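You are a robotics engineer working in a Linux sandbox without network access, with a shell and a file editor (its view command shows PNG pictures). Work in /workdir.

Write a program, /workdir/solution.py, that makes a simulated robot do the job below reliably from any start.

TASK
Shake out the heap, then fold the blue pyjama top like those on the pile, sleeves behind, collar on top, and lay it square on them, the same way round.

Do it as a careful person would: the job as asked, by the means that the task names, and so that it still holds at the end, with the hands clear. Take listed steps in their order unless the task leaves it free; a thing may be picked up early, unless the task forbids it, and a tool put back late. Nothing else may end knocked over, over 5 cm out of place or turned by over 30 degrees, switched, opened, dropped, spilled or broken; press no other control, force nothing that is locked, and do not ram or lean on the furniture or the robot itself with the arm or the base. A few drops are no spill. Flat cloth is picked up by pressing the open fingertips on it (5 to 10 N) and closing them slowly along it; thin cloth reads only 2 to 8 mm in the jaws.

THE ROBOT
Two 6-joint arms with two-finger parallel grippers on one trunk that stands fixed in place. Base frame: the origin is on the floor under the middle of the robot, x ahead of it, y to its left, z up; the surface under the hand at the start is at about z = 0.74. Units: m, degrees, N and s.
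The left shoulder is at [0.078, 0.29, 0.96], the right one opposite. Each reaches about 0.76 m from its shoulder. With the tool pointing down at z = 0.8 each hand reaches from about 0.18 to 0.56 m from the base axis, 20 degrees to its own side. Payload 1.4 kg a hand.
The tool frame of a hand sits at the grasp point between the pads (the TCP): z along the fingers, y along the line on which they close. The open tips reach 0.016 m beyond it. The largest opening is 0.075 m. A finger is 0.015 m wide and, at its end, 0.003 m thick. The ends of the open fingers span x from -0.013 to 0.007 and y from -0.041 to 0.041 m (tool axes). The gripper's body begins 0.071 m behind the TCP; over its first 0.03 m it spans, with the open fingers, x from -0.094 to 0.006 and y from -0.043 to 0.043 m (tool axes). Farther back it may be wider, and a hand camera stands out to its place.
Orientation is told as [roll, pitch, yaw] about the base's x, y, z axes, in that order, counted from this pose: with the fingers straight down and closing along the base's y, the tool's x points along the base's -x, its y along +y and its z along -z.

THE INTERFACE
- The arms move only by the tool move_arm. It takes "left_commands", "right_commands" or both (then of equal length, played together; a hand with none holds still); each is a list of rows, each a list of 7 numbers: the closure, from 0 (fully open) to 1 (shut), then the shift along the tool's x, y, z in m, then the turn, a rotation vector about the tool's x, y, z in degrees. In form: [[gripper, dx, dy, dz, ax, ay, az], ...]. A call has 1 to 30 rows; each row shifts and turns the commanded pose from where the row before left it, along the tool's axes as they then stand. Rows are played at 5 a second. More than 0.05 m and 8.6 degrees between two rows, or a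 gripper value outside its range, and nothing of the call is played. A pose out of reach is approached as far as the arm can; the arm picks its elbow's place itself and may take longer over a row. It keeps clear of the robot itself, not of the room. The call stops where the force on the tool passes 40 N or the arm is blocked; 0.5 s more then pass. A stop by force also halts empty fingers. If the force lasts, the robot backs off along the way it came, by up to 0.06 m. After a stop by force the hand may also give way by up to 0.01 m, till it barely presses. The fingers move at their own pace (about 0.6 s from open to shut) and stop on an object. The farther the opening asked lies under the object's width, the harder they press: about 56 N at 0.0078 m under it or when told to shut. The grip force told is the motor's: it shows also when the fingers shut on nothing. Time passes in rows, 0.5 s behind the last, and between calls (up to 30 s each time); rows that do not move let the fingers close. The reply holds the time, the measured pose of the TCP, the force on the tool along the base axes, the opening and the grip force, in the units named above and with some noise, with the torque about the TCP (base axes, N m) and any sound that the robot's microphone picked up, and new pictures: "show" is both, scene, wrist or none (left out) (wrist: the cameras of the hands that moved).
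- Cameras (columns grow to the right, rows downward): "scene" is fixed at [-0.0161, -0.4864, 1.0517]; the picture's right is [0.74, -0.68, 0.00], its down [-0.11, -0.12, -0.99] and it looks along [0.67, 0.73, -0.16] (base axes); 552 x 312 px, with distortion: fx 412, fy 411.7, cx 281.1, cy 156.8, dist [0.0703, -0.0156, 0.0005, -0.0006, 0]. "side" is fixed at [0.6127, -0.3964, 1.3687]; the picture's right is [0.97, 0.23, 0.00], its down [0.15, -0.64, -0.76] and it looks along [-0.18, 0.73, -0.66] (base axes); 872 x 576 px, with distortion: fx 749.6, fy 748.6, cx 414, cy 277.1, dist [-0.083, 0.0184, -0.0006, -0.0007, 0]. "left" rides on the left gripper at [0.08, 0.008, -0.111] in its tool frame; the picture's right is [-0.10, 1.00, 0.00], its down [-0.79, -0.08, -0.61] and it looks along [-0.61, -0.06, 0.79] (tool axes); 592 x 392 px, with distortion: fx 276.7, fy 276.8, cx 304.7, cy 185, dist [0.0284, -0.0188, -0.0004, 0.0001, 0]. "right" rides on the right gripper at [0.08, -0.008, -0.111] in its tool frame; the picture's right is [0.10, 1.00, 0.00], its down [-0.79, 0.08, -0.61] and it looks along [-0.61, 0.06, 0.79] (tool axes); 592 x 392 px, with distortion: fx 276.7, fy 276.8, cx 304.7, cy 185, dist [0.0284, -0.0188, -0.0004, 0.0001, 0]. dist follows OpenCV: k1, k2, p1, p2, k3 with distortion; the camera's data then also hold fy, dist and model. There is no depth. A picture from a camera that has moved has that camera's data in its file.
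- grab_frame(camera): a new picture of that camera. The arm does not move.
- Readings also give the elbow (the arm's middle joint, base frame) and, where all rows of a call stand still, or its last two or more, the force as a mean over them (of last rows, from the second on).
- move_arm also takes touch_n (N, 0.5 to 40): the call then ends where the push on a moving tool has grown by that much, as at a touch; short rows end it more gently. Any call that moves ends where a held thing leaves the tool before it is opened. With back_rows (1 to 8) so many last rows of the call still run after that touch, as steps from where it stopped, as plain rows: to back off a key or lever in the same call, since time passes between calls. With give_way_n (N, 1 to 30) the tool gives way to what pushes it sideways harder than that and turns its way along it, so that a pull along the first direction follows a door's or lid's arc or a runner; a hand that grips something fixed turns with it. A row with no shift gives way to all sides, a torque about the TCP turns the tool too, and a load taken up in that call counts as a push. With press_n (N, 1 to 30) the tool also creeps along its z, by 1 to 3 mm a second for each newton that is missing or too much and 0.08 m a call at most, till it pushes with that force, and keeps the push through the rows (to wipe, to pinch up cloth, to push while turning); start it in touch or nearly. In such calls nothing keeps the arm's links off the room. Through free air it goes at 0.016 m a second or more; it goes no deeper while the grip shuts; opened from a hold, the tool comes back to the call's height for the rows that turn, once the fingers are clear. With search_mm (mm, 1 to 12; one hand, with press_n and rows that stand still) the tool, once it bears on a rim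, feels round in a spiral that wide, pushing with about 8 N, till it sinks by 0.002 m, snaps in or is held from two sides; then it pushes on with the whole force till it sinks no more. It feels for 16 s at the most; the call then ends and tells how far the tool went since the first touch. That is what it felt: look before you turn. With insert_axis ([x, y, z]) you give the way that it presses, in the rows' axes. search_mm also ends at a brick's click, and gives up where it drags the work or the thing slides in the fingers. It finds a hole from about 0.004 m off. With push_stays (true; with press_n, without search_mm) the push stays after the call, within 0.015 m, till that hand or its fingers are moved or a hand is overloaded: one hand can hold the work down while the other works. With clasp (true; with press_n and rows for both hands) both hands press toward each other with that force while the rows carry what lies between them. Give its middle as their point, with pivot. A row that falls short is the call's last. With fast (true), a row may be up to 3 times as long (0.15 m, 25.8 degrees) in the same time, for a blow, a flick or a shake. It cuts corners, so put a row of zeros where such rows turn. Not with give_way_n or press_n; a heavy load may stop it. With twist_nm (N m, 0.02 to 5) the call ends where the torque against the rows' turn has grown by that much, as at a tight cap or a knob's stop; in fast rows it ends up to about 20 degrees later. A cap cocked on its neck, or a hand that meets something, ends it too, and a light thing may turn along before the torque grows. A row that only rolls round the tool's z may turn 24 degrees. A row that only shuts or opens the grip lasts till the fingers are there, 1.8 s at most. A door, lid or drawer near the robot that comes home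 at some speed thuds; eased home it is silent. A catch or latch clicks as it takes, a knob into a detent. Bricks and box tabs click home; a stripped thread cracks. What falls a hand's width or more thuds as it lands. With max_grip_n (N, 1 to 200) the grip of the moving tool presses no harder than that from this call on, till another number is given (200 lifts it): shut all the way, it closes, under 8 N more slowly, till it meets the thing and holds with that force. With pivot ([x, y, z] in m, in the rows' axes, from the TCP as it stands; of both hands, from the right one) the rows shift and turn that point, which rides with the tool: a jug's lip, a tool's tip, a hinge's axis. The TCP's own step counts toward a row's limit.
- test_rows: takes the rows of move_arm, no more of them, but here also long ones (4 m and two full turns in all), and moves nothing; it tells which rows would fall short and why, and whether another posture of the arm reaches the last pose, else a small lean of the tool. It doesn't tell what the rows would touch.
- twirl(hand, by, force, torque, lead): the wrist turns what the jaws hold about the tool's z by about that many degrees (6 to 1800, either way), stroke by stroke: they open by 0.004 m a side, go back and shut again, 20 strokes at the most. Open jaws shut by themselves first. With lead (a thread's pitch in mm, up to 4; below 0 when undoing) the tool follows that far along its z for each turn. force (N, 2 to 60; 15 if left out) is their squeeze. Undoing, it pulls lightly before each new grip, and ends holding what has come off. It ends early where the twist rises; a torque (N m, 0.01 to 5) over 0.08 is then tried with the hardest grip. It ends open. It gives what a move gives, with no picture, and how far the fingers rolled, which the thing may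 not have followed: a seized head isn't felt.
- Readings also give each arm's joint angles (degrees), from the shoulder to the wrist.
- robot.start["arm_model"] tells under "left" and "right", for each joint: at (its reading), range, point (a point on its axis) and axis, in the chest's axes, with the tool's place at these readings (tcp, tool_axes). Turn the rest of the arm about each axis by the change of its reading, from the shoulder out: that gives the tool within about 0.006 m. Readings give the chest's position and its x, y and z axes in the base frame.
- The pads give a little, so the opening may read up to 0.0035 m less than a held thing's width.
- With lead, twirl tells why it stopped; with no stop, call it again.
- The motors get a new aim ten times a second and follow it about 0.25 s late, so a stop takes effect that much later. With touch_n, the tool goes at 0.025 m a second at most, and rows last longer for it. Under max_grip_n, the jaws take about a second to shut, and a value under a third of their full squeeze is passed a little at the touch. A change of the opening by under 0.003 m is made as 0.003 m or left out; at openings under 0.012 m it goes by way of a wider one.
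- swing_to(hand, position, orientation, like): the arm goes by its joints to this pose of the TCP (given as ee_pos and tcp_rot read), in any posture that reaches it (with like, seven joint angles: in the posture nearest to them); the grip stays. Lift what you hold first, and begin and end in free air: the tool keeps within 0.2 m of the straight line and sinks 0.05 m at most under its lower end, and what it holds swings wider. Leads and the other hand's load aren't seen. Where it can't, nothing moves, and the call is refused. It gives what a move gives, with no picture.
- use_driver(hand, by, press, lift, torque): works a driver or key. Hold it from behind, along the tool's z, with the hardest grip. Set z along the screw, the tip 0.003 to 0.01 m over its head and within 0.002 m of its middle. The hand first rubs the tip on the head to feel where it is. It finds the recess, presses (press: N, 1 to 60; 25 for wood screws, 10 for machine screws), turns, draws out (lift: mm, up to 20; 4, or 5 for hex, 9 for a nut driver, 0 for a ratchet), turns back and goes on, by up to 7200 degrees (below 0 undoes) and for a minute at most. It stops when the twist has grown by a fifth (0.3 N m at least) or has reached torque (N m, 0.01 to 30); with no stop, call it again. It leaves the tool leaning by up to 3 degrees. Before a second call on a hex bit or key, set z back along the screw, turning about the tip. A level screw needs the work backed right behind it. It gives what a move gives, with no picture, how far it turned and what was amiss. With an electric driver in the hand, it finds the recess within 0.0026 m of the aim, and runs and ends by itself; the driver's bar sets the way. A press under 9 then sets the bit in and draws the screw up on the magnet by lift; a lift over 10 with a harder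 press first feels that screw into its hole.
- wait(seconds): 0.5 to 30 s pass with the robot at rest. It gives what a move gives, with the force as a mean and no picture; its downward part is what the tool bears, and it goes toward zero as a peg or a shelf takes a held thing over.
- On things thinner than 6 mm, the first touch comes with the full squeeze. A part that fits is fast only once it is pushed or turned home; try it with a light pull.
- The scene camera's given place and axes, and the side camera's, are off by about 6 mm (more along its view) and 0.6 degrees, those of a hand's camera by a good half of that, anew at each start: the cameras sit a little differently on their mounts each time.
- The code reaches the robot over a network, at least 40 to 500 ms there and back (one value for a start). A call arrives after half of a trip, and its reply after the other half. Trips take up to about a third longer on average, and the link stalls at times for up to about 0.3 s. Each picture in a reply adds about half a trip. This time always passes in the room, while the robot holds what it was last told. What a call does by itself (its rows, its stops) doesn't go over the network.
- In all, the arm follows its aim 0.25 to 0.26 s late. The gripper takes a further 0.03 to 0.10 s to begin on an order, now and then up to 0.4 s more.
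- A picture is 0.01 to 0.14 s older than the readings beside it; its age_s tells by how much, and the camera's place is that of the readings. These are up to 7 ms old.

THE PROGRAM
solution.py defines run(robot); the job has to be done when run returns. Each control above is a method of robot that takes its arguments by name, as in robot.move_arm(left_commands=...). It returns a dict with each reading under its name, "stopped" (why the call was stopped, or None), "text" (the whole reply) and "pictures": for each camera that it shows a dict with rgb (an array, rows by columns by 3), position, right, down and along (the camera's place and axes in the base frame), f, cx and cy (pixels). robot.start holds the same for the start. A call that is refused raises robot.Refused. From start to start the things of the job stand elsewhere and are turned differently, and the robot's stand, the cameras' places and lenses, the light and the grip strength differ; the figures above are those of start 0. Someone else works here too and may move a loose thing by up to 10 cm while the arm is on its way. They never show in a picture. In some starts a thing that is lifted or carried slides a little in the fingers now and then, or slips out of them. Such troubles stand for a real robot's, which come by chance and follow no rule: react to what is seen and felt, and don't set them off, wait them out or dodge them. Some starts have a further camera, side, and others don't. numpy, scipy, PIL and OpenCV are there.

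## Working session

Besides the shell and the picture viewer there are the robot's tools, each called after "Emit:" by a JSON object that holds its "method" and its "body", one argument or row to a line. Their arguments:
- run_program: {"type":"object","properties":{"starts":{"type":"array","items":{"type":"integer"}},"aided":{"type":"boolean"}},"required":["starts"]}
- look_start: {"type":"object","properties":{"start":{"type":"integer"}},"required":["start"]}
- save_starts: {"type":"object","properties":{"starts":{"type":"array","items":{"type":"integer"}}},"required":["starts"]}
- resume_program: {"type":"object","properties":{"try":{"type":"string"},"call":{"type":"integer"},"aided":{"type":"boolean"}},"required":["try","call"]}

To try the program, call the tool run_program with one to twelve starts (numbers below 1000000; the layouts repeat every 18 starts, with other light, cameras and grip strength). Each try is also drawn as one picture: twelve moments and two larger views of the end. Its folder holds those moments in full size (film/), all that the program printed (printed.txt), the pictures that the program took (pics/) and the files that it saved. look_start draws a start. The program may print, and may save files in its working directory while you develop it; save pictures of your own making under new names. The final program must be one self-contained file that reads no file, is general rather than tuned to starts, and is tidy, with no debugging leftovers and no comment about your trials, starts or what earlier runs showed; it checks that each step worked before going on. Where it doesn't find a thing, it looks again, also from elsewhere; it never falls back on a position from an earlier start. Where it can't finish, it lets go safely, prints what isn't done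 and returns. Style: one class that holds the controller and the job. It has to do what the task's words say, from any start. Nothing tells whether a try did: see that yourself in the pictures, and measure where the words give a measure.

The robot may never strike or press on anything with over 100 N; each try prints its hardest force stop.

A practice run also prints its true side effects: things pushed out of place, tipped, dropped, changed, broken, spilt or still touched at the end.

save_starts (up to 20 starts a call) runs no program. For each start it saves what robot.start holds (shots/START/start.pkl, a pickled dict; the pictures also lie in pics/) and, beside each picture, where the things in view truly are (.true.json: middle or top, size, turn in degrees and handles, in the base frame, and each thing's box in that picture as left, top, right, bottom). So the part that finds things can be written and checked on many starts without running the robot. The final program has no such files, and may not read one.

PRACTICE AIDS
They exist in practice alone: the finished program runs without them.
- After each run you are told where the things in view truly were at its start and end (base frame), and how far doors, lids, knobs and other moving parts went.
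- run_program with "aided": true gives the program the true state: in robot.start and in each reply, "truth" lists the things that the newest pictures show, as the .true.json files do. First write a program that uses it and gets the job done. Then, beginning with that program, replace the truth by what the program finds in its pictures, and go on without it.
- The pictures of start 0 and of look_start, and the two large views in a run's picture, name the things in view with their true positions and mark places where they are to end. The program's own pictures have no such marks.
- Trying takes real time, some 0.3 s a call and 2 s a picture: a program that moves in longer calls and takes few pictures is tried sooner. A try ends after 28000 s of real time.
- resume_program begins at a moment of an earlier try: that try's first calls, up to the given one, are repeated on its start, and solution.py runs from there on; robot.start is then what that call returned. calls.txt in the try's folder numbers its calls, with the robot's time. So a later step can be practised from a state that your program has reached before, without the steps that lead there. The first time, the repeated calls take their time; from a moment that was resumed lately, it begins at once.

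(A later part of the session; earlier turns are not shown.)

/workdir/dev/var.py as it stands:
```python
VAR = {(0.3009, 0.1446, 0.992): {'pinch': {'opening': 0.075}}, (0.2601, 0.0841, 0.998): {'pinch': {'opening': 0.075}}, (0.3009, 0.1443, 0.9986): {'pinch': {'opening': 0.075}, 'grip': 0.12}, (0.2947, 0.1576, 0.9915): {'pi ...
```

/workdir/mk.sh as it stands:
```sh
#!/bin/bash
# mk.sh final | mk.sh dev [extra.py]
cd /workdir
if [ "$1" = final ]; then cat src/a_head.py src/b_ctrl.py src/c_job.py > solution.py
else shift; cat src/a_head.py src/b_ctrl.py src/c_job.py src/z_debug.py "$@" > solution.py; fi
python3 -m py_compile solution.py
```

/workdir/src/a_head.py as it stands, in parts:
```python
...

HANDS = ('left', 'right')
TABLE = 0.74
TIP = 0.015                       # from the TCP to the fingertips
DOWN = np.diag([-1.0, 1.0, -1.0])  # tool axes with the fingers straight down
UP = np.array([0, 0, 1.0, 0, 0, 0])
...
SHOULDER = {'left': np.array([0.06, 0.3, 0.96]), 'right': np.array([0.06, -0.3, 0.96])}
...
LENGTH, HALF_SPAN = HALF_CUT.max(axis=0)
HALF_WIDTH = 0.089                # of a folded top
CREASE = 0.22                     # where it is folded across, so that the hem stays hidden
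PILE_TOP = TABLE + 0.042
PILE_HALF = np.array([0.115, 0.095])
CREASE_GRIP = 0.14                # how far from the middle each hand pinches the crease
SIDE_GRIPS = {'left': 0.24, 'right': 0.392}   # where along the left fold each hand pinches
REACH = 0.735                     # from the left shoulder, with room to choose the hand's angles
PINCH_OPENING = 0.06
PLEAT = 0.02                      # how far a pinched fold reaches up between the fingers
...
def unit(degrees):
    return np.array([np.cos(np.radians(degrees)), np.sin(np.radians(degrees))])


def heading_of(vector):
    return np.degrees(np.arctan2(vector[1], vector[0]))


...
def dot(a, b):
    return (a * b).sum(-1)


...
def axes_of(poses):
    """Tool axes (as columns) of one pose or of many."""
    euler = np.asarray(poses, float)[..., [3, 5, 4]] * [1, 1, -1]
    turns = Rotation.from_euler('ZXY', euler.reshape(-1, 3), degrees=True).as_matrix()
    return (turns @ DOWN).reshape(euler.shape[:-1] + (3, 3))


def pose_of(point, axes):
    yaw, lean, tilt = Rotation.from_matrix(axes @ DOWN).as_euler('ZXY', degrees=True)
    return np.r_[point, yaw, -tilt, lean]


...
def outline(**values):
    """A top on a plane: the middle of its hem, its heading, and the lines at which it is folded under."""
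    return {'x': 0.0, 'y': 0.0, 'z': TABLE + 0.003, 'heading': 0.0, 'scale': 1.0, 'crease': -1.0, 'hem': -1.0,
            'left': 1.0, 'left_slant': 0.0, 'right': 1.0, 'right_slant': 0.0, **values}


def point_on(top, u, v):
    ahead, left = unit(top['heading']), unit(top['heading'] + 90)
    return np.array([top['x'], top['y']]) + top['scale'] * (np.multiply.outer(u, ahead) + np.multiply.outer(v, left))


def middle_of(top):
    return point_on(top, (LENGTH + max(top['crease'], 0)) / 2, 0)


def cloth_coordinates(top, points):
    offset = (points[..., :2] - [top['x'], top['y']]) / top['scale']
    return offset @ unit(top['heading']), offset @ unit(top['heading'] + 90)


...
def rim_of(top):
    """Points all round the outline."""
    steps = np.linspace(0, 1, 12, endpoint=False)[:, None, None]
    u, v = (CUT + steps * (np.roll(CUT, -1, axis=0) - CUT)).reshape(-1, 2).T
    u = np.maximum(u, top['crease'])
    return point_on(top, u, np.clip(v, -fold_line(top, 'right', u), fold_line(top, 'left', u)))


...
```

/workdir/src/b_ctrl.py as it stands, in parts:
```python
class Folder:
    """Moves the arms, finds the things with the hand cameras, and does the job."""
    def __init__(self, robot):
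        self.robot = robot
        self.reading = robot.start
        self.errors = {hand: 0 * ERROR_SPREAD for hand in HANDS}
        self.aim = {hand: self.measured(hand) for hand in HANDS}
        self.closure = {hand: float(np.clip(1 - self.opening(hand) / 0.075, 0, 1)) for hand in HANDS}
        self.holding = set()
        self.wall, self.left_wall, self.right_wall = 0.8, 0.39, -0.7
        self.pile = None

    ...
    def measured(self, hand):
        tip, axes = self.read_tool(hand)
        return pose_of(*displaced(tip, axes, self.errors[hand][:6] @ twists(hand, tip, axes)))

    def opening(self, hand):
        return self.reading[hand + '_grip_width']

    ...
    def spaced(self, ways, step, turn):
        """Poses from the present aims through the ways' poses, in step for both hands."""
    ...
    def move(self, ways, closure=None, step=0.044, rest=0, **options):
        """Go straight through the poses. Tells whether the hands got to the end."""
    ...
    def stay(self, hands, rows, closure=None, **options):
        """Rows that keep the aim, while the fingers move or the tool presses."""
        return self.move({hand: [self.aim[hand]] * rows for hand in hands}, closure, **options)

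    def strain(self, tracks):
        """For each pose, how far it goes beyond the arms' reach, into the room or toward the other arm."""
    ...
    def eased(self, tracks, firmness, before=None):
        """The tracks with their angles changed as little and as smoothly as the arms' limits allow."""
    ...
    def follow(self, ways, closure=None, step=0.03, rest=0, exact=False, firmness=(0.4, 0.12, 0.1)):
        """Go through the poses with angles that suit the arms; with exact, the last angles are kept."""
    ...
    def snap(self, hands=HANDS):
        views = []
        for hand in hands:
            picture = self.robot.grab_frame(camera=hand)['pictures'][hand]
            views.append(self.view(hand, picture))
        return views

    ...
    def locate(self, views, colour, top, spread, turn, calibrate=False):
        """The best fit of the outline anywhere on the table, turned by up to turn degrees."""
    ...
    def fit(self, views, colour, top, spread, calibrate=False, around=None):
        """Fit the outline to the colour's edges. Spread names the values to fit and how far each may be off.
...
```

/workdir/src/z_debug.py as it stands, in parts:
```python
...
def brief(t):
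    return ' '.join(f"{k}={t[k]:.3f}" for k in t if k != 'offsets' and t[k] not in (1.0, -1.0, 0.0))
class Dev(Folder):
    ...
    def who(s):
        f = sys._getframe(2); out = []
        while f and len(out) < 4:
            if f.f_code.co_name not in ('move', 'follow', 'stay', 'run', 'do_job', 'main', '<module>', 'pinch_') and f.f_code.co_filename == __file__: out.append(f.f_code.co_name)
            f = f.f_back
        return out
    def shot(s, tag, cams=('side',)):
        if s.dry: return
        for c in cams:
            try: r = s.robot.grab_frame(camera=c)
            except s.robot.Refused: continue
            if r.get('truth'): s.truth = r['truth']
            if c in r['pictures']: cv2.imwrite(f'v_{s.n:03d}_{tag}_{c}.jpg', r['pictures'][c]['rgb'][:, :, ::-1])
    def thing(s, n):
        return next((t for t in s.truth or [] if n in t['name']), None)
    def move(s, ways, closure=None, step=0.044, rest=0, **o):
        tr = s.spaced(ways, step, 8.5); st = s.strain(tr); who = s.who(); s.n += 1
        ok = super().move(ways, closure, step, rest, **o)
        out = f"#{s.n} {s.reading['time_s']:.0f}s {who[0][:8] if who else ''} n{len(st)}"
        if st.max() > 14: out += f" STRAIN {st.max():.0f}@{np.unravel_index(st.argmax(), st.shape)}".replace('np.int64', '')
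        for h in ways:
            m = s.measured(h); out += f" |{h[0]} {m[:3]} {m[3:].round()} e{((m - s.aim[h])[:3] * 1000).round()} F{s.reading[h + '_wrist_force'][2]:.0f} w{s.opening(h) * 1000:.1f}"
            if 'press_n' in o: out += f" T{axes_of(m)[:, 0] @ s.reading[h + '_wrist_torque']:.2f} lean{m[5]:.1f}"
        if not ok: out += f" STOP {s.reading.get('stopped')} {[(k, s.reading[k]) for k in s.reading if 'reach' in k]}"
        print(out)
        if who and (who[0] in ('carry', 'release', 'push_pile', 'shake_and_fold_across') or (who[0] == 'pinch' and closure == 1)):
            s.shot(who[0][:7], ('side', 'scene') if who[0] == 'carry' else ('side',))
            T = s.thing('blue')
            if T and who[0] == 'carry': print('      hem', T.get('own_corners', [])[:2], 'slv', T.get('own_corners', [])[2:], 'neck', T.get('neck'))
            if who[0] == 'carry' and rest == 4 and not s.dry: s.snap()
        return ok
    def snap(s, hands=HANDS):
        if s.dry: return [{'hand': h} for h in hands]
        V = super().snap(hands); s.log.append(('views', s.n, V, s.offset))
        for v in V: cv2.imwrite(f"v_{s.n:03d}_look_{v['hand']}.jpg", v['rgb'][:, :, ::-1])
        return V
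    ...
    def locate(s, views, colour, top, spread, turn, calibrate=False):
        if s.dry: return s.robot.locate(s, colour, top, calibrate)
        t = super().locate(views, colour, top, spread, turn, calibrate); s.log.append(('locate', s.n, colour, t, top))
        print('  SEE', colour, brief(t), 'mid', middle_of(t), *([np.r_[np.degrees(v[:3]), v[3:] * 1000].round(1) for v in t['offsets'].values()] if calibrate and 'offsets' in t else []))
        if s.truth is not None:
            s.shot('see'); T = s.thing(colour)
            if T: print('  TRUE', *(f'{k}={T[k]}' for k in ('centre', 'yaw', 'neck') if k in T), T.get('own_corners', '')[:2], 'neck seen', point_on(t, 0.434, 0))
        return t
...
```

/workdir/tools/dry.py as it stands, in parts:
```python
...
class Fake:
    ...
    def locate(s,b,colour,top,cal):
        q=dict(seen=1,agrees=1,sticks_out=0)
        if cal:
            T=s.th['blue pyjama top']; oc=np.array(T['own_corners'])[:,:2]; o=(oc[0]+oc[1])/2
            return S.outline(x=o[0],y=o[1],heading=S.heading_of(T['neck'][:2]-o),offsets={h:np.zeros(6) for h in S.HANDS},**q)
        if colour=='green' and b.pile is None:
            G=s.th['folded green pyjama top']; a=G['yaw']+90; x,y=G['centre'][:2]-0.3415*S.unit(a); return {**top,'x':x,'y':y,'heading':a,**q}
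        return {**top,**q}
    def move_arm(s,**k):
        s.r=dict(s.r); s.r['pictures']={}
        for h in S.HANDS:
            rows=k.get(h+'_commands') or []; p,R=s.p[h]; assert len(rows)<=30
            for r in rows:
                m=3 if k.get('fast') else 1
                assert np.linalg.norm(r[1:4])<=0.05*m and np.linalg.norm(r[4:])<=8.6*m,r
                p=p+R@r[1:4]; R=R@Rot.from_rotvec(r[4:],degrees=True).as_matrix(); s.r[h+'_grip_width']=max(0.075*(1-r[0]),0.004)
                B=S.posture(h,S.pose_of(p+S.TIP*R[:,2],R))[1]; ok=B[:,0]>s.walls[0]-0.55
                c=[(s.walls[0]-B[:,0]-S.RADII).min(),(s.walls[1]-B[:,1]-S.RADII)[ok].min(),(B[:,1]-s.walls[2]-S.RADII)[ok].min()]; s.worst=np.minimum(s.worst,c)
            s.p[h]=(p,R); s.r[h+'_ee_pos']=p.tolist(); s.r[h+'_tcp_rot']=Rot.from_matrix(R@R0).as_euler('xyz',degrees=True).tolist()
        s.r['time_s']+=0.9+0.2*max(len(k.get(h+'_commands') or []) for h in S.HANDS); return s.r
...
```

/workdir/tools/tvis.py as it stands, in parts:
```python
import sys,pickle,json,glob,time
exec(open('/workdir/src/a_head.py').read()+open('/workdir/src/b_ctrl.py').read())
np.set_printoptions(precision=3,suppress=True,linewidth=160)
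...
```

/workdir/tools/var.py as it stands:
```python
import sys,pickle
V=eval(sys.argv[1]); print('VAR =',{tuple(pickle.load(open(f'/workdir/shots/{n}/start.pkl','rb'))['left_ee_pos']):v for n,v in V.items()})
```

```bash
cd /workdir; cat > src/c_job.py <<'P'
    def look_from(self, poses):
        self.follow(poses, closure=1, step=0.044, rest=2)
        return self.snap()

    def look_over(self, near, y, yaw=0.0):
        """Both cameras look over the table from the line x = near on, at either side of y."""
        y = np.clip(y, -0.15, 0.12)
        return self.look_from({hand: [max(near + 0.03, 0.22), y + side * 0.17, 0.99, yaw, -5, 0]
                               for hand, side in SIDES.items()})

    def look_over_pile(self, middle, shift=0.0, yaw=0.0):
        """Both cameras look at that place on the right, the left one from as near as it comfortably gets."""
        x, y = middle[0], max(middle[1] + shift, self.right_wall + 0.12)
        return self.look_from({'left': [np.clip(x - 0.1, 0.3, 0.36), max(y + 0.27, -0.13), 0.96, -35, 0, -25],
                               'right': [max(x - 0.07, 0.27), y, 1.0, yaw, -12, 0]})

    def calibrate(self):
        """Find the top lying open, and from many views of it how the arms differ from their readings."""
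        views = [self.view(hand, self.robot.start['pictures'][hand]) for hand in HANDS]
        top = self.locate(views, 'blue', outline(), {'scale': 0.003}, 180, calibrate=True)
        for shift in (0, 0.06, -0.06):
            x, y = middle_of(top) if top['agrees'] > 0.7 else (0.42, 0.0)
            self.wall = x + LENGTH / 2
            views += self.look_over_pile([x, y + shift - 0.4])
            views += self.look_over(x - LENGTH / 2, y + shift)
            views += self.look_from({hand: [x, y + side * 0.17, 0.92, 90, tilt, 0]
                                     for (hand, side), tilt in zip(SIDES.items(), (0, -5))})
            top = self.locate(views, 'blue', outline(), {'scale': 0.003}, 180, calibrate=True)
            if top['seen'] > 0.8 and top['agrees'] > 0.85:
                self.errors = top.pop('errors')
                self.aim = {hand: self.measured(hand) for hand in HANDS}
                self.wall = rim_of(top)[:, 0].max()
                return top, views
            views = []
        raise RuntimeError('the blue top was not found lying open')

    def find_top(self, expected, spread, seen=0.7, agrees=0.8):
        """Look for the blue top on the table, from further places too until its outline is clear."""
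        views = []
        for shift, yaw in ((0, 0), (0.08, -25), (-0.08, 25)):
            near = np.clip(rim_of(expected)[:, 0].min(), 0.17, 0.36)
            views += self.look_over(near, middle_of(expected)[1] + shift, yaw)
            top = self.locate(views, 'blue', expected, spread, 30)
            if top['seen'] > seen and top['agrees'] > agrees:
                break
        return top

    def find_pile(self, expected, turn=20):
        """Look for the top of the pile, from further places too until its outline is clear."""
        views, middle = [], middle_of(expected)
        for shift, yaw in ((0, 0), (0.08, -25), (-0.04, 15)):
            views += self.look_over_pile(middle, shift, yaw)
            found = self.locate(views, 'green', {**expected, 'scale': 1.0}, {'scale': 0.015}, turn)
            if found['seen'] > 0.7 and found['agrees'] > 0.75 and abs(found['scale'] - 1) < 0.06:
                self.pile = found
                return found
            middle = middle_of(found) if found['agrees'] > 0.6 else middle
        raise RuntimeError('the pile was not found')

    # ------------------------------------------------------------ handling cloth

    def pinch_poses(self, wanted):
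        """The poses with level fingertips that are nearest to the wanted ones and within the arms' limits."""
        turns, tilts = (grid.ravel() for grid in np.meshgrid(np.arange(-40, 41, 4), np.arange(-44, 47, 2)))
        poses = dict(wanted)
        for hand in list(wanted) * len(wanted):
            trials = np.c_[np.tile(wanted[hand][:3], (len(turns), 1)), wanted[hand][3] + turns, tilts, 0 * tilts]
            cost = 0.06 * turns ** 2 + 0.01 * (tilts - wanted[hand][4]) ** 2
            for height in (0, 0.04):
                tracks = {**{other: np.tile(pose, (len(turns), 1)) for other, pose in poses.items()}, hand: trials}
                cost = cost + (self.strain({name: track + height * UP for name, track in tracks.items()}) ** 2).sum(-1)
            poses[hand] = trials[cost.argmin()]
        return poses

    def pinch(self, top, places, yaw, opening=PINCH_OPENING, press=7):
        """Pinch the cloth at the places {hand: (u, v, tilt)} of the outline. Returns (u, v) of where it is held."""
        spots = self.pinch_poses({hand: np.r_[point_on(top, u, v), top['z'] - 0.003, yaw, tilt, 0]
                                  for hand, (u, v, tilt) in places.items()})
        self.follow({hand: spot + 0.06 * UP for hand, spot in spots.items()}, 1 - opening / 0.075, 0.04, 2, exact=True)
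        seen = {}
        for view in self.snap():
            hand = view['hand']
            near = self.fit([view], 'blue', top, {'x': 0.004, 'y': 0.004, 'heading': 0.5}, around=spots[hand][:2])
            seen[hand] = near if near['agrees'] > 0.8 else top
            spots[hand][:2] = point_on(seen[hand], *places[hand][:2])
        self.move({hand: spot + 0.018 * UP for hand, spot in spots.items()}, step=0.02, rest=2)
        self.aim = {hand: self.measured(hand) for hand in HANDS}
        self.move({hand: spot + np.r_[-0.015 * axes_of(spot)[:2, 2], 0.008, 0, 0, 0] for hand, spot in spots.items()}, rest=1)
        self.stay(HANDS, 6, press_n=press)
        for rows in (5, 3, 3):
            if self.stay(HANDS, rows, closure=1, rest=1, press_n=press):
                break
        self.holding = {hand for hand in HANDS if 0.001 < self.opening(hand) < 0.02}
        if len(self.holding) < 2:
            raise RuntimeError('a pinch did not take')
        return {hand: cloth_coordinates(seen[hand], self.measured(hand)) for hand in HANDS}

    def carry(self, ways, step=0.025, rest=0):
        self.follow(ways, step=step, rest=rest)
        if any(self.opening(hand) < 0.001 for hand in HANDS):
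            raise RuntimeError('the top slipped from a hand')

    def held_fold(self):
        """Middle and direction of the line from the right hand to the left, and its length."""
        left, right = (self.measured(hand)[:2] for hand in HANDS)
        return (left + right) / 2, heading_of(left - right), np.linalg.norm(left - right)

    @staticmethod
    def spanned(span, middle, height, direction, turn, tilts, leans):
        """Poses for both hands, a span apart along the direction, and turned against it by so much."""
        return {hand: np.r_[middle + side * span / 2 * unit(direction), height, direction + turn, tilt, lean]
                for (hand, side), tilt, lean in zip(SIDES.items(), tilts, leans)}

    def carry_through(self, *keys, **options):
        self.carry({hand: [key[hand] for key in keys] for hand in HANDS}, **options)

    def trim(self):
        """Take the arms' sag out of the aims that follow."""
        for hand in HANDS:
            self.aim[hand][:3] = self.measured(hand)[:3]

    def release(self, outward):
        """Open, and draw the fingers off outward so that the pleats fall flat."""
        self.holding.clear()
        self.stay(HANDS, 1, closure=0.45, rest=2)
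        self.follow({hand: [self.aim[hand] + np.r_[0.03 * outward, height, 0, 0, 0] for height in (0.03, 0.11)]
                     for hand in HANDS}, step=0.02)

    # ------------------------------------------------------------ moving the pile

    @staticmethod
    def moved(pile, middle, heading):
        turned = {**pile, 'heading': heading}
        x, y = middle - middle_of(turned) + [pile['x'], pile['y']]
        return {**turned, 'x': x, 'y': y}

    @staticmethod
    def on_pile(pile, ahead, left):
        return middle_of(pile) + np.multiply.outer(ahead, unit(pile['heading'])) + np.multiply.outer(left, unit(pile['heading'] + 90))

    def place_in_reach(self, pile):
        """The pile moved just so far that the left hand reaches over all of it."""
        middle = middle_of(pile)
        for distance in np.arange(0, 0.4, 0.01):
            heading = pile['heading'] - np.clip(130 * distance, 0, max(pile['heading'] + 18, 0))
            across = (heading + pile['heading']) / 2 + 90
            way = heading_of([np.clip(middle[0], 0.38, min(self.wall - 0.25, 0.44)) - middle[0], distance])
            goal = self.moved(pile, middle + distance * unit(np.clip(way, across - 22, across + 22)), heading)
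            if np.linalg.norm(self.on_pile(goal, -0.093, -HALF_WIDTH) - SHOULDER['left'][:2]) < REACH:
                break
        return goal

    def push_pile(self, goal, back_tilt=-10):
        """Slide the pile with the right fingertips, from the spot on its side that also turns it as wanted."""
        pile, turn = self.pile, goal['heading'] - self.pile['heading']
        side = np.sign((middle_of(goal) - middle_of(pile)) @ unit(pile['heading'] + 90))
        spots = np.linspace(-0.06, 0.06, 49)
        starts, ends = (self.on_pile(shape, spots, -side * PILE_HALF[1]) for shape in (pile, goal))
        levers, ways = (starts + ends - middle_of(pile) - middle_of(goal)) / 2, ends - starts
        turns = (levers[:, 0] * ways[:, 1] - levers[:, 1] * ways[:, 0]) / (0.08 ** 2 + dot(levers, levers))
        best = abs(np.degrees(turns) - turn).argmin()
        clear = -side * unit(pile['heading'] + 90)
        if side > 0:
            angles, gap, firm = (pile['heading'], np.clip(200 * (starts[best, 0] - 0.32), 0, 38), -6), 0.027, (0.4, 0.05, 0.6)
        else:
            angles, gap, firm = (pile['heading'] + 75, back_tilt, 0), 0.045, (0.2, 0.6, 0.05)

        def pose(point, gap, height):
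            return np.r_[point + gap * clear, TABLE + height, angles]

        self.follow({'right': pose(starts[best], gap, 0.13)}, closure=1, step=0.044, firmness=firm)
        self.pile = None
        self.follow({'right': pose(starts[best], gap, 0.025)}, step=0.02, rest=1, firmness=firm)
        self.aim['right'][:3] = self.measured('right')[:3]
        self.move(self.eased(self.spaced({'right': [pose(starts[best], gap - 0.01, 0.013), pose(ends[best], 0.004, 0.013)]}, 0.012, 8), firm), rest=1)
        end = self.aim['right'][:2]
        self.follow({'right': [pose(end, 0.02, 0.02), pose(end, gap, 0.14)]}, firmness=firm)
        self.pile = goal

    # ------------------------------------------------------------ the job

    def shake_and_fold_across(self, top, grip=CREASE_GRIP):
        """Lift the top by its crease, shake it, and lay it down, collar to the right, on its hem half."""
        self.pinch(top, {'left': (CREASE, grip, 14), 'right': (CREASE, -grip, 0)}, top['heading'] + 90)
        middle, direction, span = self.held_fold()
        span, tilts = span + 0.004, [self.measured(hand)[4] for hand in HANDS]
        self.carry_through(self.spanned(span, middle, TABLE + 0.04, direction, 0, tilts, (0, 0)),
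                           self.spanned(span, middle - [0.03, 0], 1.02, direction, 0, tilts, (-10, -10)))
        hang = dict(self.aim)
        self.move({hand: [hang[hand] + [0.035, 0, -0.02, 0, 0, 0], hang[hand]] * 3 for hand in HANDS}, step=0.046, rest=4)
        heading, middle = -78, np.array([np.clip(self.wall - 0.26, 0.405, 0.42), 0.02])

        def key(way, height, leans):
            return self.spanned(span, middle + way * unit(heading), TABLE + height, heading + 90, 0, tilts, leans)

        self.carry_through(key(0.13, 0.245, (-45, -10)), rest=4)
        self.trim()
        self.carry_through(key(0.125, 0.212, (-45, -10)), key(-0.02, 0.083, (-33, -17)), step=0.015)
        self.trim()
        self.carry_through(key(-0.075, 0.028, (-27, -20)), key(PLEAT - 0.115, 0.02, (-25, -20)), step=0.015)
        self.release(-unit(heading))
        return self.moved(outline(z=TABLE + 0.005, crease=CREASE - 0.003, hem=2 * CREASE - 0.01), middle, heading)

    def fold_sides_onto_pile(self, top, keys=None, **pinching):
        """Lift the top by its left fold line and lay it on the pile, to the right and back, sleeves underneath."""
        held = self.pinch(top, {'left': (SIDE_GRIPS['left'], HALF_WIDTH, 20), 'right': (SIDE_GRIPS['right'], HALF_WIDTH, -6)},
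                          top['heading'], **pinching)
        middle, direction, span = self.held_fold()
        tilts = [self.measured(hand)[4] for hand in HANDS]
        along = (held['left'][0] + held['right'][0] - LENGTH - CREASE) / 2
        span, heading = span + 0.004, self.pile['heading']

        def key(left, height):
            high = max(height - 0.08, 0) / 0.24
            return self.spanned(span, self.on_pile(self.pile, along, left), PILE_TOP + height, heading + 180, -180,
                                (tilts[0] + 8 * high, tilts[1] + 8 + 16 * high), (-50, 22 * high))

        self.carry_through(self.spanned(span, middle, TABLE + 0.04, direction, -180, tilts, (0, 0)),
                           self.spanned(span, middle - [0.05, 0], 0.98, direction, -180, tilts, (-10, 0)),
                           self.spanned(span, np.array([0.42, middle[1] - 0.04]), 1.11, direction + 15, -180,
                                        (tilts[0] + 8, tilts[1] + 8), (-20, 15)))
        K = keys or KEYS
        self.carry_through(key(*K[0]), rest=4)
        self.trim()
        self.carry_through(*(key(*k) for k in K[1]), step=0.02)
        self.trim()
        self.carry_through(*(key(*k) for k in K[2]), step=0.015, rest=2)
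        self.carry_through(*(key(*k) for k in K[3]), step=0.015)
        self.trim()
        self.carry_through(*(key(*k) for k in K[4]), step=0.015)
        self.release(unit(heading + 90))

    def do_job(self):
        pass


KEYS = [(0.13, 0.335), [(0.11, 0.325), (-0.04, 0.215)], [(-0.089, 0.178)], [(0.03, 0.05)], [(0.05, 0.032), (0.076, 0.024)]]


def run(robot):
    try:
        Folder(robot).do_job()
    except RuntimeError as problem:
        print('Not done:', problem)
P
python3 - <<'P'
s=open('/workdir/src/a_head.py').read()
s=s.replace("HANDS = ('left', 'right')\n","HANDS = ('left', 'right')\nSIDES = {'left': 1, 'right': -1}\n").replace("REACH = 0.735 ","REACH = 0.70  ")
s=s.replace("def point_on(top","""def folded(**values):
    return outline(**{'z': PILE_TOP - 0.005, 'crease': 0.233, 'left': HALF_WIDTH, 'right': HALF_WIDTH, **values})


def point_on(top""")
open('/workdir/src/a_head.py','w').write(s)
s=open('/workdir/src/b_ctrl.py').read()
s=s.replace("0.8, 0.39, -0.7","0.8, 0.39, -0.56")
open('/workdir/src/b_ctrl.py','w').write(s)
s=open('/workdir/src/z_debug.py').read()
s=s.replace("k != 'offsets'","k != 'errors'").replace("s.n, V, s.offset)","s.n, V, s.errors)").replace("[np.r_[np.degrees(v[:3]), v[3:] * 1000].round(1) for v in t['offsets'].values()] if calibrate and 'offsets' in t","[np.degrees(v[:6]).round(1) for v in t['errors'].values()] if calibrate and 'errors' in t")
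s=s.replace("'move', 'follow', 'stay',","'move', 'follow', 'stay', 'look_from',")
s=s.replace("            if who[0] == 'carry' and rest == 4 and not s.dry: s.snap()\n","")
open('/workdir/src/z_debug.py','w').write(s)
s=open('/workdir/tools/dry.py').read()
s=s.replace("offsets={h:np.zeros(6) for h in S.HANDS}","errors={h:np.zeros(12) for h in S.HANDS}").replace("S.pose_of(p+S.TIP*R[:,2],R))[1]","S.pose_of(p+S.TIP*R[:,2],R),np.zeros(6))[1]")
s=s.replace("if colour=='green' and b.pile is None:","if colour=='green' and not getattr(b,'pushed',0):")
open('/workdir/tools/dry.py','w').write(s)
P
cat > dev/f3.py <<'P'
def variant(s):
    f = list(s.robot.start['left_ee_pos']); return VAR.get(tuple(f), {})
def tell(s, tag, cams=('side', 'scene')):
    s.n += 1; s.shot(tag, cams)
    if s.dry: return
    T = s.thing('blue')
    if T: print('  TELL', s.n, tag, T.get('own_corners'), 'neck', T.get('neck'), 'top', T.get('top_z'), 'corners', T.get('corners'))
    for c in ('green', 'red'):
        T = s.thing(c)
        if T: print('     ', c, T['centre'], T['yaw'] + 90)
def see_laid(s):
    return s.locate(s.look_over_pile(middle_of(s.pile)), 'blue', {**s.pile, 'z': PILE_TOP + 0.012, 'scale': 1.0}, {'left': 0.01, 'right': 0.01, 'crease': 0.02}, 10)
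def main(s):
    V = variant(s); print('VARIANT', V)
    top, views = s.calibrate()
    first = s.locate(views, 'green', folded(), {'scale': 0.015}, 40)
    s.pile = first; s.right_wall = rim_of(first)[:, 1].min() - 0.07
    top = s.shake_and_fold_across(top, V.get('grip', 0.14))
    home = s.find_pile(first, 40); tell(s, 'crossed')
    for i in range(3):
        goal = s.place_in_reach(s.pile); d = np.linalg.norm(middle_of(goal) - middle_of(s.pile)); print('GOAL', middle_of(goal), goal['heading'], d)
        if d < 0.025: break
        s.pushed = 1; s.push_pile(goal); s.find_pile(goal); tell(s, 'pushed')
    top = s.find_top(top, {'scale': 0.005, 'crease': 0.02, 'hem': 0.02}, 0.5, 0.5)
    s.fold_sides_onto_pile(top, V.get('keys'), **V.get('pinch', {}))
    laid = see_laid(s); tell(s, 'laid')
    for i in range(2):
        if np.linalg.norm(middle_of(home) - middle_of(s.pile)) < 0.025: break
        s.push_pile(home, V.get('back', -10)); laid = see_laid(s)
        if not s.dry: s.pile = s.moved(s.pile, middle_of(laid), laid['heading'])
        tell(s, 'back')
P
python3 tools/var.py "{}" > dev/var.py; ./mk.sh dev dev/f3.py dev/var.py; time python3 tools/dry.py 14 | cut -c1-170
```

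```text
===== 14
VARIANT {}
#1 4s look_ove n15 |l [ 0.36 -0.13  0.96] [-33.  17. -24.] e[0. 0. 0.] F-1 w4.0 |r [ 0.392 -0.44   1.   ] [ 0.  5. -5.] e[0. 0. 0.] F-0 w4.0
#2 8s look_ove n10 |l [0.267 0.1   0.99 ] [-1. -1. -3.] e[ 0.  0. -0.] F-1 w4.0 |r [ 0.267 -0.24   0.99 ] [ 0. -2. -1.] e[0. 0. 0.] F-0 w4.0
#3 11s calibrat n12 |l [0.462 0.1   0.92 ] [88. -0. -1.] e[ 0. -0.  0.] F-1 w4.0 |r [ 0.462 -0.24   0.92 ] [88. -5. -0.] e[0. 0. 0.] F-0 w4.0
#4 13s pinch n4 |l [0.461 0.07  0.8  ] [85.  8. -0.] e[0. 0. 0.] F-1 w60.0 |r [ 0.454 -0.21   0.8  ] [89. -0. -0.] e[0. 0. 0.] F-0 w60.0
#5 15s pinch n3 |l [0.461 0.07  0.758] [85.  8.  0.] e[0. 0. 0.] F-1 w60.0 |r [ 0.454 -0.21   0.758] [89. -0.  0.] e[0. 0. 0.] F-0 w60.0
#6 17s pinch n1 |l [0.46  0.068 0.748] [85.  8.  0.] e[0. 0. 0.] F-1 w60.0 |r [ 0.454 -0.21   0.748] [89. -0.  0.] e[0. 0. 0.] F-0 w60.0
#7 19s pinch n6 |l [0.46  0.068 0.748] [85.  8.  0.] e[0. 0. 3.] F-1 w60.0 T0.01 lean0.0 |r [ 0.454 -0.21   0.748] [89. -0.  0.] e[0. 0. 3.] F-0 w60.0 T0.02 lean0.0
#8 21s pinch n5 |l [0.46  0.068 0.748] [85.  8.  0.] e[0. 0. 3.] F-1 w4.0 T0.01 lean0.0 |r [ 0.454 -0.21   0.748] [89. -0.  0.] e[0. 0. 3.] F-0 w4.0 T0.02 lean0.0
#9 24s carry n12 |l [0.43  0.07  1.023] [87. -3. -9.] e[0. 0. 3.] F-1 w4.0 |r [ 0.424 -0.212  1.023] [89.  0. -9.] e[0. 0. 3.] F-0 w4.0
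#10 27s shake_an n6 |l [0.43  0.07  1.023] [87. -3. -9.] e[0. 0. 3.] F-1 w4.0 |r [ 0.424 -0.212  1.023] [89.  0. -9.] e[0. 0. 3.] F-0 w4.0
#11 33s carry n23 |l [ 0.585 -0.078  0.988] [ 15.  14. -52.] e[0. 0. 3.] F-1 w4.0 |r [ 0.309 -0.136  0.988] [14.  3. -9.] e[0. 0. 3.] F-0 w4.0
#12 37s carry n16 |l [0.554 0.069 0.823] [ 12.   8. -35.] e[-0.  0.  0.] F-1 w4.0 |r [0.278 0.01  0.823] [ 12.  -0. -16.] e[-0.  0.  0.] F-0 w4.0
#13 40s carry n8 |l [0.538 0.142 0.76 ] [ 12.   8. -28.] e[0. 0. 0.] F-1 w4.0 |r [0.262 0.084 0.76 ] [ 12.   1. -18.] e[0. 0. 0.] F-0 w4.0
#14 41s release n1 |l [0.538 0.142 0.76 ] [ 12.   8. -28.] e[0. 0. 0.] F-1 w41.2 |r [0.262 0.084 0.76 ] [ 12.   1. -18.] e[0. 0. 0.] F-0 w41.2
#15 44s release n7 |l [0.532 0.172 0.87 ] [ 12.  10. -29.] e[0. 0. 0.] F-1 w41.2 |r [0.256 0.113 0.87 ] [13.  5. -6.] e[0. 0. 0.] F-0 w41.2
#16 48s look_ove n15 |l [ 0.358 -0.13   0.96 ] [-33.  14. -31.] e[0. 0. 0.] F-1 w4.0 |r [ 0.388 -0.477  1.   ] [ 1.  4. -8.] e[ 0. -0.  0.] F-0 w4.0
GOAL [ 0.451 -0.287] -20.0 0.19000000000000003
#18 50s push_pil n6 |r [ 0.452 -0.604  0.87 ] [-19.  27.  -8.] e[ 0. -0.  0.] F-0 w4.0
#19 52s push_pil n6 |r [ 0.452 -0.604  0.765] [-20.  31.  -6.] e[ 0. -0.  0.] F-0 w4.0
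#20 57s push_pil n19 |r [ 0.453 -0.393  0.753] [-20.  28.  -6.] e[0. 0. 0.] F-0 w4.0
#21 59s push_pil n6 |r [ 0.444 -0.418  0.88 ] [-20.  28.  -6.] e[ 0. -0.  0.] F-0 w4.0
#22 62s look_ove n9 |l [ 0.351 -0.017  0.96 ] [-35.   3. -26.] e[0. 0. 0.] F-1 w4.0 |r [ 0.381 -0.287  1.   ] [-1.  4. -1.] e[0. 0. 0.] F-0 w4.0
GOAL [ 0.451 -0.287] -20.0 0.0
#24 66s look_ove n9 |l [0.22 0.19 0.99] [-1. -5. -5.] e[ 0. -0.  0.] F-1 w4.0 |r [ 0.22 -0.15  0.99] [-0. -3.  0.] e[0. 0. 0.] F-0 w4.0
#25 70s pinch n14 |l [0.488 0.13  0.802] [-78.  22.  -0.] e[ 0. -0.  0.] F-1 w60.0 |r [ 0.519 -0.019  0.802] [-78. -10.   0.] e[0. 0. 0.] F-0 w60.0
#26 72s pinch n3 |l [0.488 0.13  0.76 ] [-78.  22.   0.] e[ 0. -0.  0.] F-1 w60.0 |r [ 0.519 -0.019  0.76 ] [-78. -10.   0.] e[0. 0. 0.] F-0 w60.0
#27 73s pinch n1 |l [0.486 0.135 0.75 ] [-78.  22.   0.] e[0. 0. 0.] F-1 w60.0 |r [ 0.52  -0.021  0.75 ] [-78. -10.  -0.] e[ 0. -0.  0.] F-0 w60.0
#28 75s pinch n6 |l [0.486 0.135 0.75 ] [-78.  22.   0.] e[0. 0. 3.] F-1 w60.0 T-0.01 lean0.0 |r [ 0.52  -0.021  0.75 ] [-78. -10.  -0.] e[0. 0. 3.] F-0 w60.0 T-0.02 lean
#29 77s pinch n5 |l [0.486 0.135 0.75 ] [-78.  22.   0.] e[0. 0. 3.] F-1 w4.0 T-0.01 lean0.0 |r [ 0.52  -0.021  0.75 ] [-78. -10.  -0.] e[0. 0. 3.] F-0 w4.0 T-0.02 lean-0
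#30 81s carry n17 |l [0.383 0.09  1.113] [-63.  36.  -8.] e[0. 0. 3.] F-1 w4.0 |r [ 0.457 -0.056  1.113] [-64.  -6.  27.] e[0. 0. 3.] F-0 w4.0
#31 85s carry n12 |l [ 0.399 -0.13   1.12 ] [-21.  31. -42.] e[0. 0. 3.] F-1 w4.0 |r [ 0.554 -0.186  1.12 ] [-22.  24.  38.] e[0. 0. 3.] F-0 w4.0
#32 89s carry n14 |l [ 0.341 -0.29   0.997] [-20.  27. -50.] e[0. 0. 0.] F-1 w4.0 |r [ 0.496 -0.346  0.997] [-20.  12.  10.] e[0. 0. 0.] F-0 w4.0
#33 91s carry n5 |l [ 0.324 -0.336  0.96 ] [-20.  28. -51.] e[0. 0. 0.] F-1 w4.0 |r [ 0.479 -0.392  0.96 ] [-20.   6.   9.] e[0. 0. 0.] F-0 w4.0
#34 95s carry n12 |l [ 0.365 -0.224  0.832] [-20.  23. -50.] e[ 0. -0.  0.] F-1 w4.0 |r [ 0.52  -0.28   0.832] [-20.  -2.   1.] e[0. 0. 0.] F-0 w4.0
#35 96s carry n4 |l [ 0.381 -0.181  0.806] [-20.  22. -50.] e[ 0. -0.  0.] F-1 w4.0 |r [ 0.535 -0.237  0.806] [-20.   4.  -0.] e[0. 0. 0.] F-0 w4.0
#36 98s release n1 |l [ 0.381 -0.181  0.806] [-20.  22. -50.] e[ 0. -0.  0.] F-1 w41.2 |r [ 0.535 -0.237  0.806] [-20.   4.  -0.] e[0. 0. 0.] F-0 w41.2
#37 100s release n7 |l [ 0.391 -0.152  0.916] [-20.  22. -50.] e[ 0. -0.  0.] F-1 w41.2 |r [ 0.546 -0.209  0.916] [-20.  11.   7.] e[0. 0. 0.] F-0 w41.2
#38 103s look_ove n8 |l [ 0.351 -0.017  0.96 ] [-34.   5. -32.] e[ 0. -0.  0.] F-1 w4.0 |r [ 0.381 -0.287  1.   ] [-1.  4.  2.] e[0. 0. 0.] F-0 w4.0
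#40 107s push_pil n13 |r [ 0.464 -0.143  0.87 ] [47. -3.  2.] e[0. 0. 0.] F-0 w4.0
#41 109s push_pil n6 |r [ 0.464 -0.143  0.765] [ 54. -10.   5.] e[0. 0. 0.] F-0 w4.0
#42 114s push_pil n21 |r [ 0.457 -0.371  0.753] [ 55. -10.   0.] e[ 0. -0.  0.] F-0 w4.0
#43 116s push_pil n6 |r [ 0.472 -0.329  0.88 ] [ 55. -10.   0.] e[ 0. -0.  0.] F-0 w4.0
#44 121s look_ove n15 |l [ 0.358 -0.13   0.96 ] [-35.  21. -14.] e[ 0. -0.  0.] F-1 w4.0 |r [ 0.388 -0.477  1.   ] [ 3.  3. -9.] e[ 0. -0.  0.] F-0 w4.0
real 2
WALLS far/left/right [0.028 0.036 0.116] time 121
real	0m2.720s
user	0m3.562s
sys	0m0.100s
```

```bash
cd /workdir; python3 tools/dry.py $(seq 0 17) | grep -E 'STRAIN|=====|WALLS|GOAL|Not' | cut -c1-190
```

```text
===== 0
#10 27s shake_an n6 STRAIN 17@((0), (12)) |l [0.473 0.24  1.023] [ 89.  13. -12.] e[ 0. -0.  3.] F-0 w4.0 |r [ 0.47  -0.043  1.023] [ 90.  15. -15.] e[-0. -0.  3.] F0 w4.0
GOAL [ 0.44  -0.266] -11.200000000000003 0.13999999999999999
GOAL [ 0.44  -0.266] -11.200000000000003 0.0
WALLS far/left/right [0.075 0.188 0.026] time 118
===== 1
GOAL [ 0.38  -0.311] -21.0 0.10000000000000002
GOAL [ 0.38  -0.311] -21.0 0.0
WALLS far/left/right [0.027 0.093 0.126] time 114
===== 2
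GOAL [ 0.456 -0.268] -14.100000000000001 0.16999999999999998
GOAL [ 0.456 -0.268] -14.100000000000001 0.0
WALLS far/left/right [0.028 0.117 0.097] time 121
===== 3
GOAL [ 0.38  -0.306] -18.0 0.09
GOAL [ 0.38  -0.306] -18.0 0.0
WALLS far/left/right [0.028 0.139 0.098] time 115
===== 4
GOAL [ 0.447 -0.285] -20.0 0.20999999999999996
GOAL [ 0.447 -0.285] -20.0 0.0
WALLS far/left/right [0.028 0.07  0.059] time 121
===== 5
GOAL [ 0.416 -0.291] -16.8 0.15999999999999995
GOAL [ 0.416 -0.291] -16.8 0.0
WALLS far/left/right [0.029 0.077 0.123] time 119
===== 6
GOAL [ 0.376 -0.291] -10.3 0.11
GOAL [ 0.376 -0.291] -10.3 0.0
WALLS far/left/right [0.027 0.176 0.061] time 117
===== 7
GOAL [ 0.379 -0.279] -7.900000000000002 0.13000000000000006
GOAL [ 0.379 -0.279] -7.900000000000002 0.0
WALLS far/left/right [0.029 0.129 0.094] time 117
===== 8
GOAL [ 0.38  -0.285] -10.200000000000003 0.13999999999999999
GOAL [ 0.38  -0.285] -10.200000000000003 0.0
WALLS far/left/right [0.057 0.127 0.091] time 118
===== 9
GOAL [ 0.453 -0.273] -13.900000000000002 0.13000000000000003
GOAL [ 0.453 -0.273] -13.900000000000002 0.0
WALLS far/left/right [0.055 0.132 0.121] time 120
===== 10
GOAL [ 0.413 -0.293] -16.3 0.10999999999999999
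GOAL [ 0.413 -0.293] -16.3 0.0
WALLS far/left/right [0.037 0.131 0.114] time 116
===== 11
GOAL [ 0.494 -0.266] -18.0 0.14
GOAL [ 0.494 -0.266] -18.0 0.0
WALLS far/left/right [0.048 0.143 0.095] time 119
===== 12
GOAL [ 0.379 -0.31 ] -18.0 0.19000000000000003
GOAL [ 0.379 -0.31 ] -18.0 0.0
WALLS far/left/right [0.027 0.111 0.028] time 118
===== 13
GOAL [ 0.44  -0.239] 0.5 0.15000000000000008
GOAL [ 0.44  -0.239] 0.5 0.0
WALLS far/left/right [0.051 0.146 0.085] time 120
===== 14
GOAL [ 0.451 -0.287] -20.0 0.19000000000000003
GOAL [ 0.451 -0.287] -20.0 0.0
WALLS far/left/right [0.028 0.036 0.116] time 121
===== 15
GOAL [ 0.45  -0.265] -9.4 0.08000000000000003
GOAL [ 0.45  -0.265] -9.4 0.0
WALLS far/left/right [0.028 0.168 0.13 ] time 118
===== 16
GOAL [ 0.371 -0.313] -18.0 0.19999999999999996
GOAL [ 0.371 -0.313] -18.0 0.0
WALLS far/left/right [0.028 0.074 0.051] time 120
===== 17
GOAL [ 0.417 -0.326] -33.0 0.0
WALLS far/left/right [0.028 0.211 0.063] time 87
```

```bash
cd /workdir; python3 - <<'P'
s=open('/workdir/src/c_job.py').read()
s=s.replace("        def key(left, height):\n            high","        def key(left, height, skew=0):\n            high").replace("PILE_TOP + height, heading + 180, -180,","PILE_TOP + height, heading + 180 + skew, -180,")
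open('/workdir/src/c_job.py','w').write(s)
P
python3 tools/var.py "(lambda B,C:{14:{'back':-20},13:{'keys':B},17:{'keys':C},1002:{'back':0},19:{'keys':B,'back':-20},9:{'keys':C},10:{'keys':B,'back':0},20:{},23:{'keys':C,'back':-20},24:{},18:{},11:{}})([(0.13,0.335),[(0.11,0.325),(-0.045,0.215,7)],[(-0.092,0.178,6)],[(0.03,0.05,2)],[(0.05,0.032),(0.076,0.024)]],[(0.13,0.335),[(0.10,0.325),(-0.05,0.215)],[(-0.095,0.15)],[(0.01,0.06)],[(0.05,0.032),(0.076,0.024)]])" > dev/var.py; ./mk.sh dev dev/f3.py dev/var.py; python3 tools/dry.py 13 17 19 9 10 23 | grep -E 'STRAIN|=====|WALLS|Not' | cut -c1-190
```

```text
===== 13
WALLS far/left/right [0.051 0.146 0.085] time 120
===== 17
WALLS far/left/right [0.028 0.211 0.063] time 87
===== 19
WALLS far/left/right [0.027 0.092 0.126] time 115
===== 9
WALLS far/left/right [0.055 0.132 0.121] time 120
===== 10
WALLS far/left/right [0.037 0.131 0.114] time 115
===== 23
WALLS far/left/right [0.029 0.077 0.123] time 119
```

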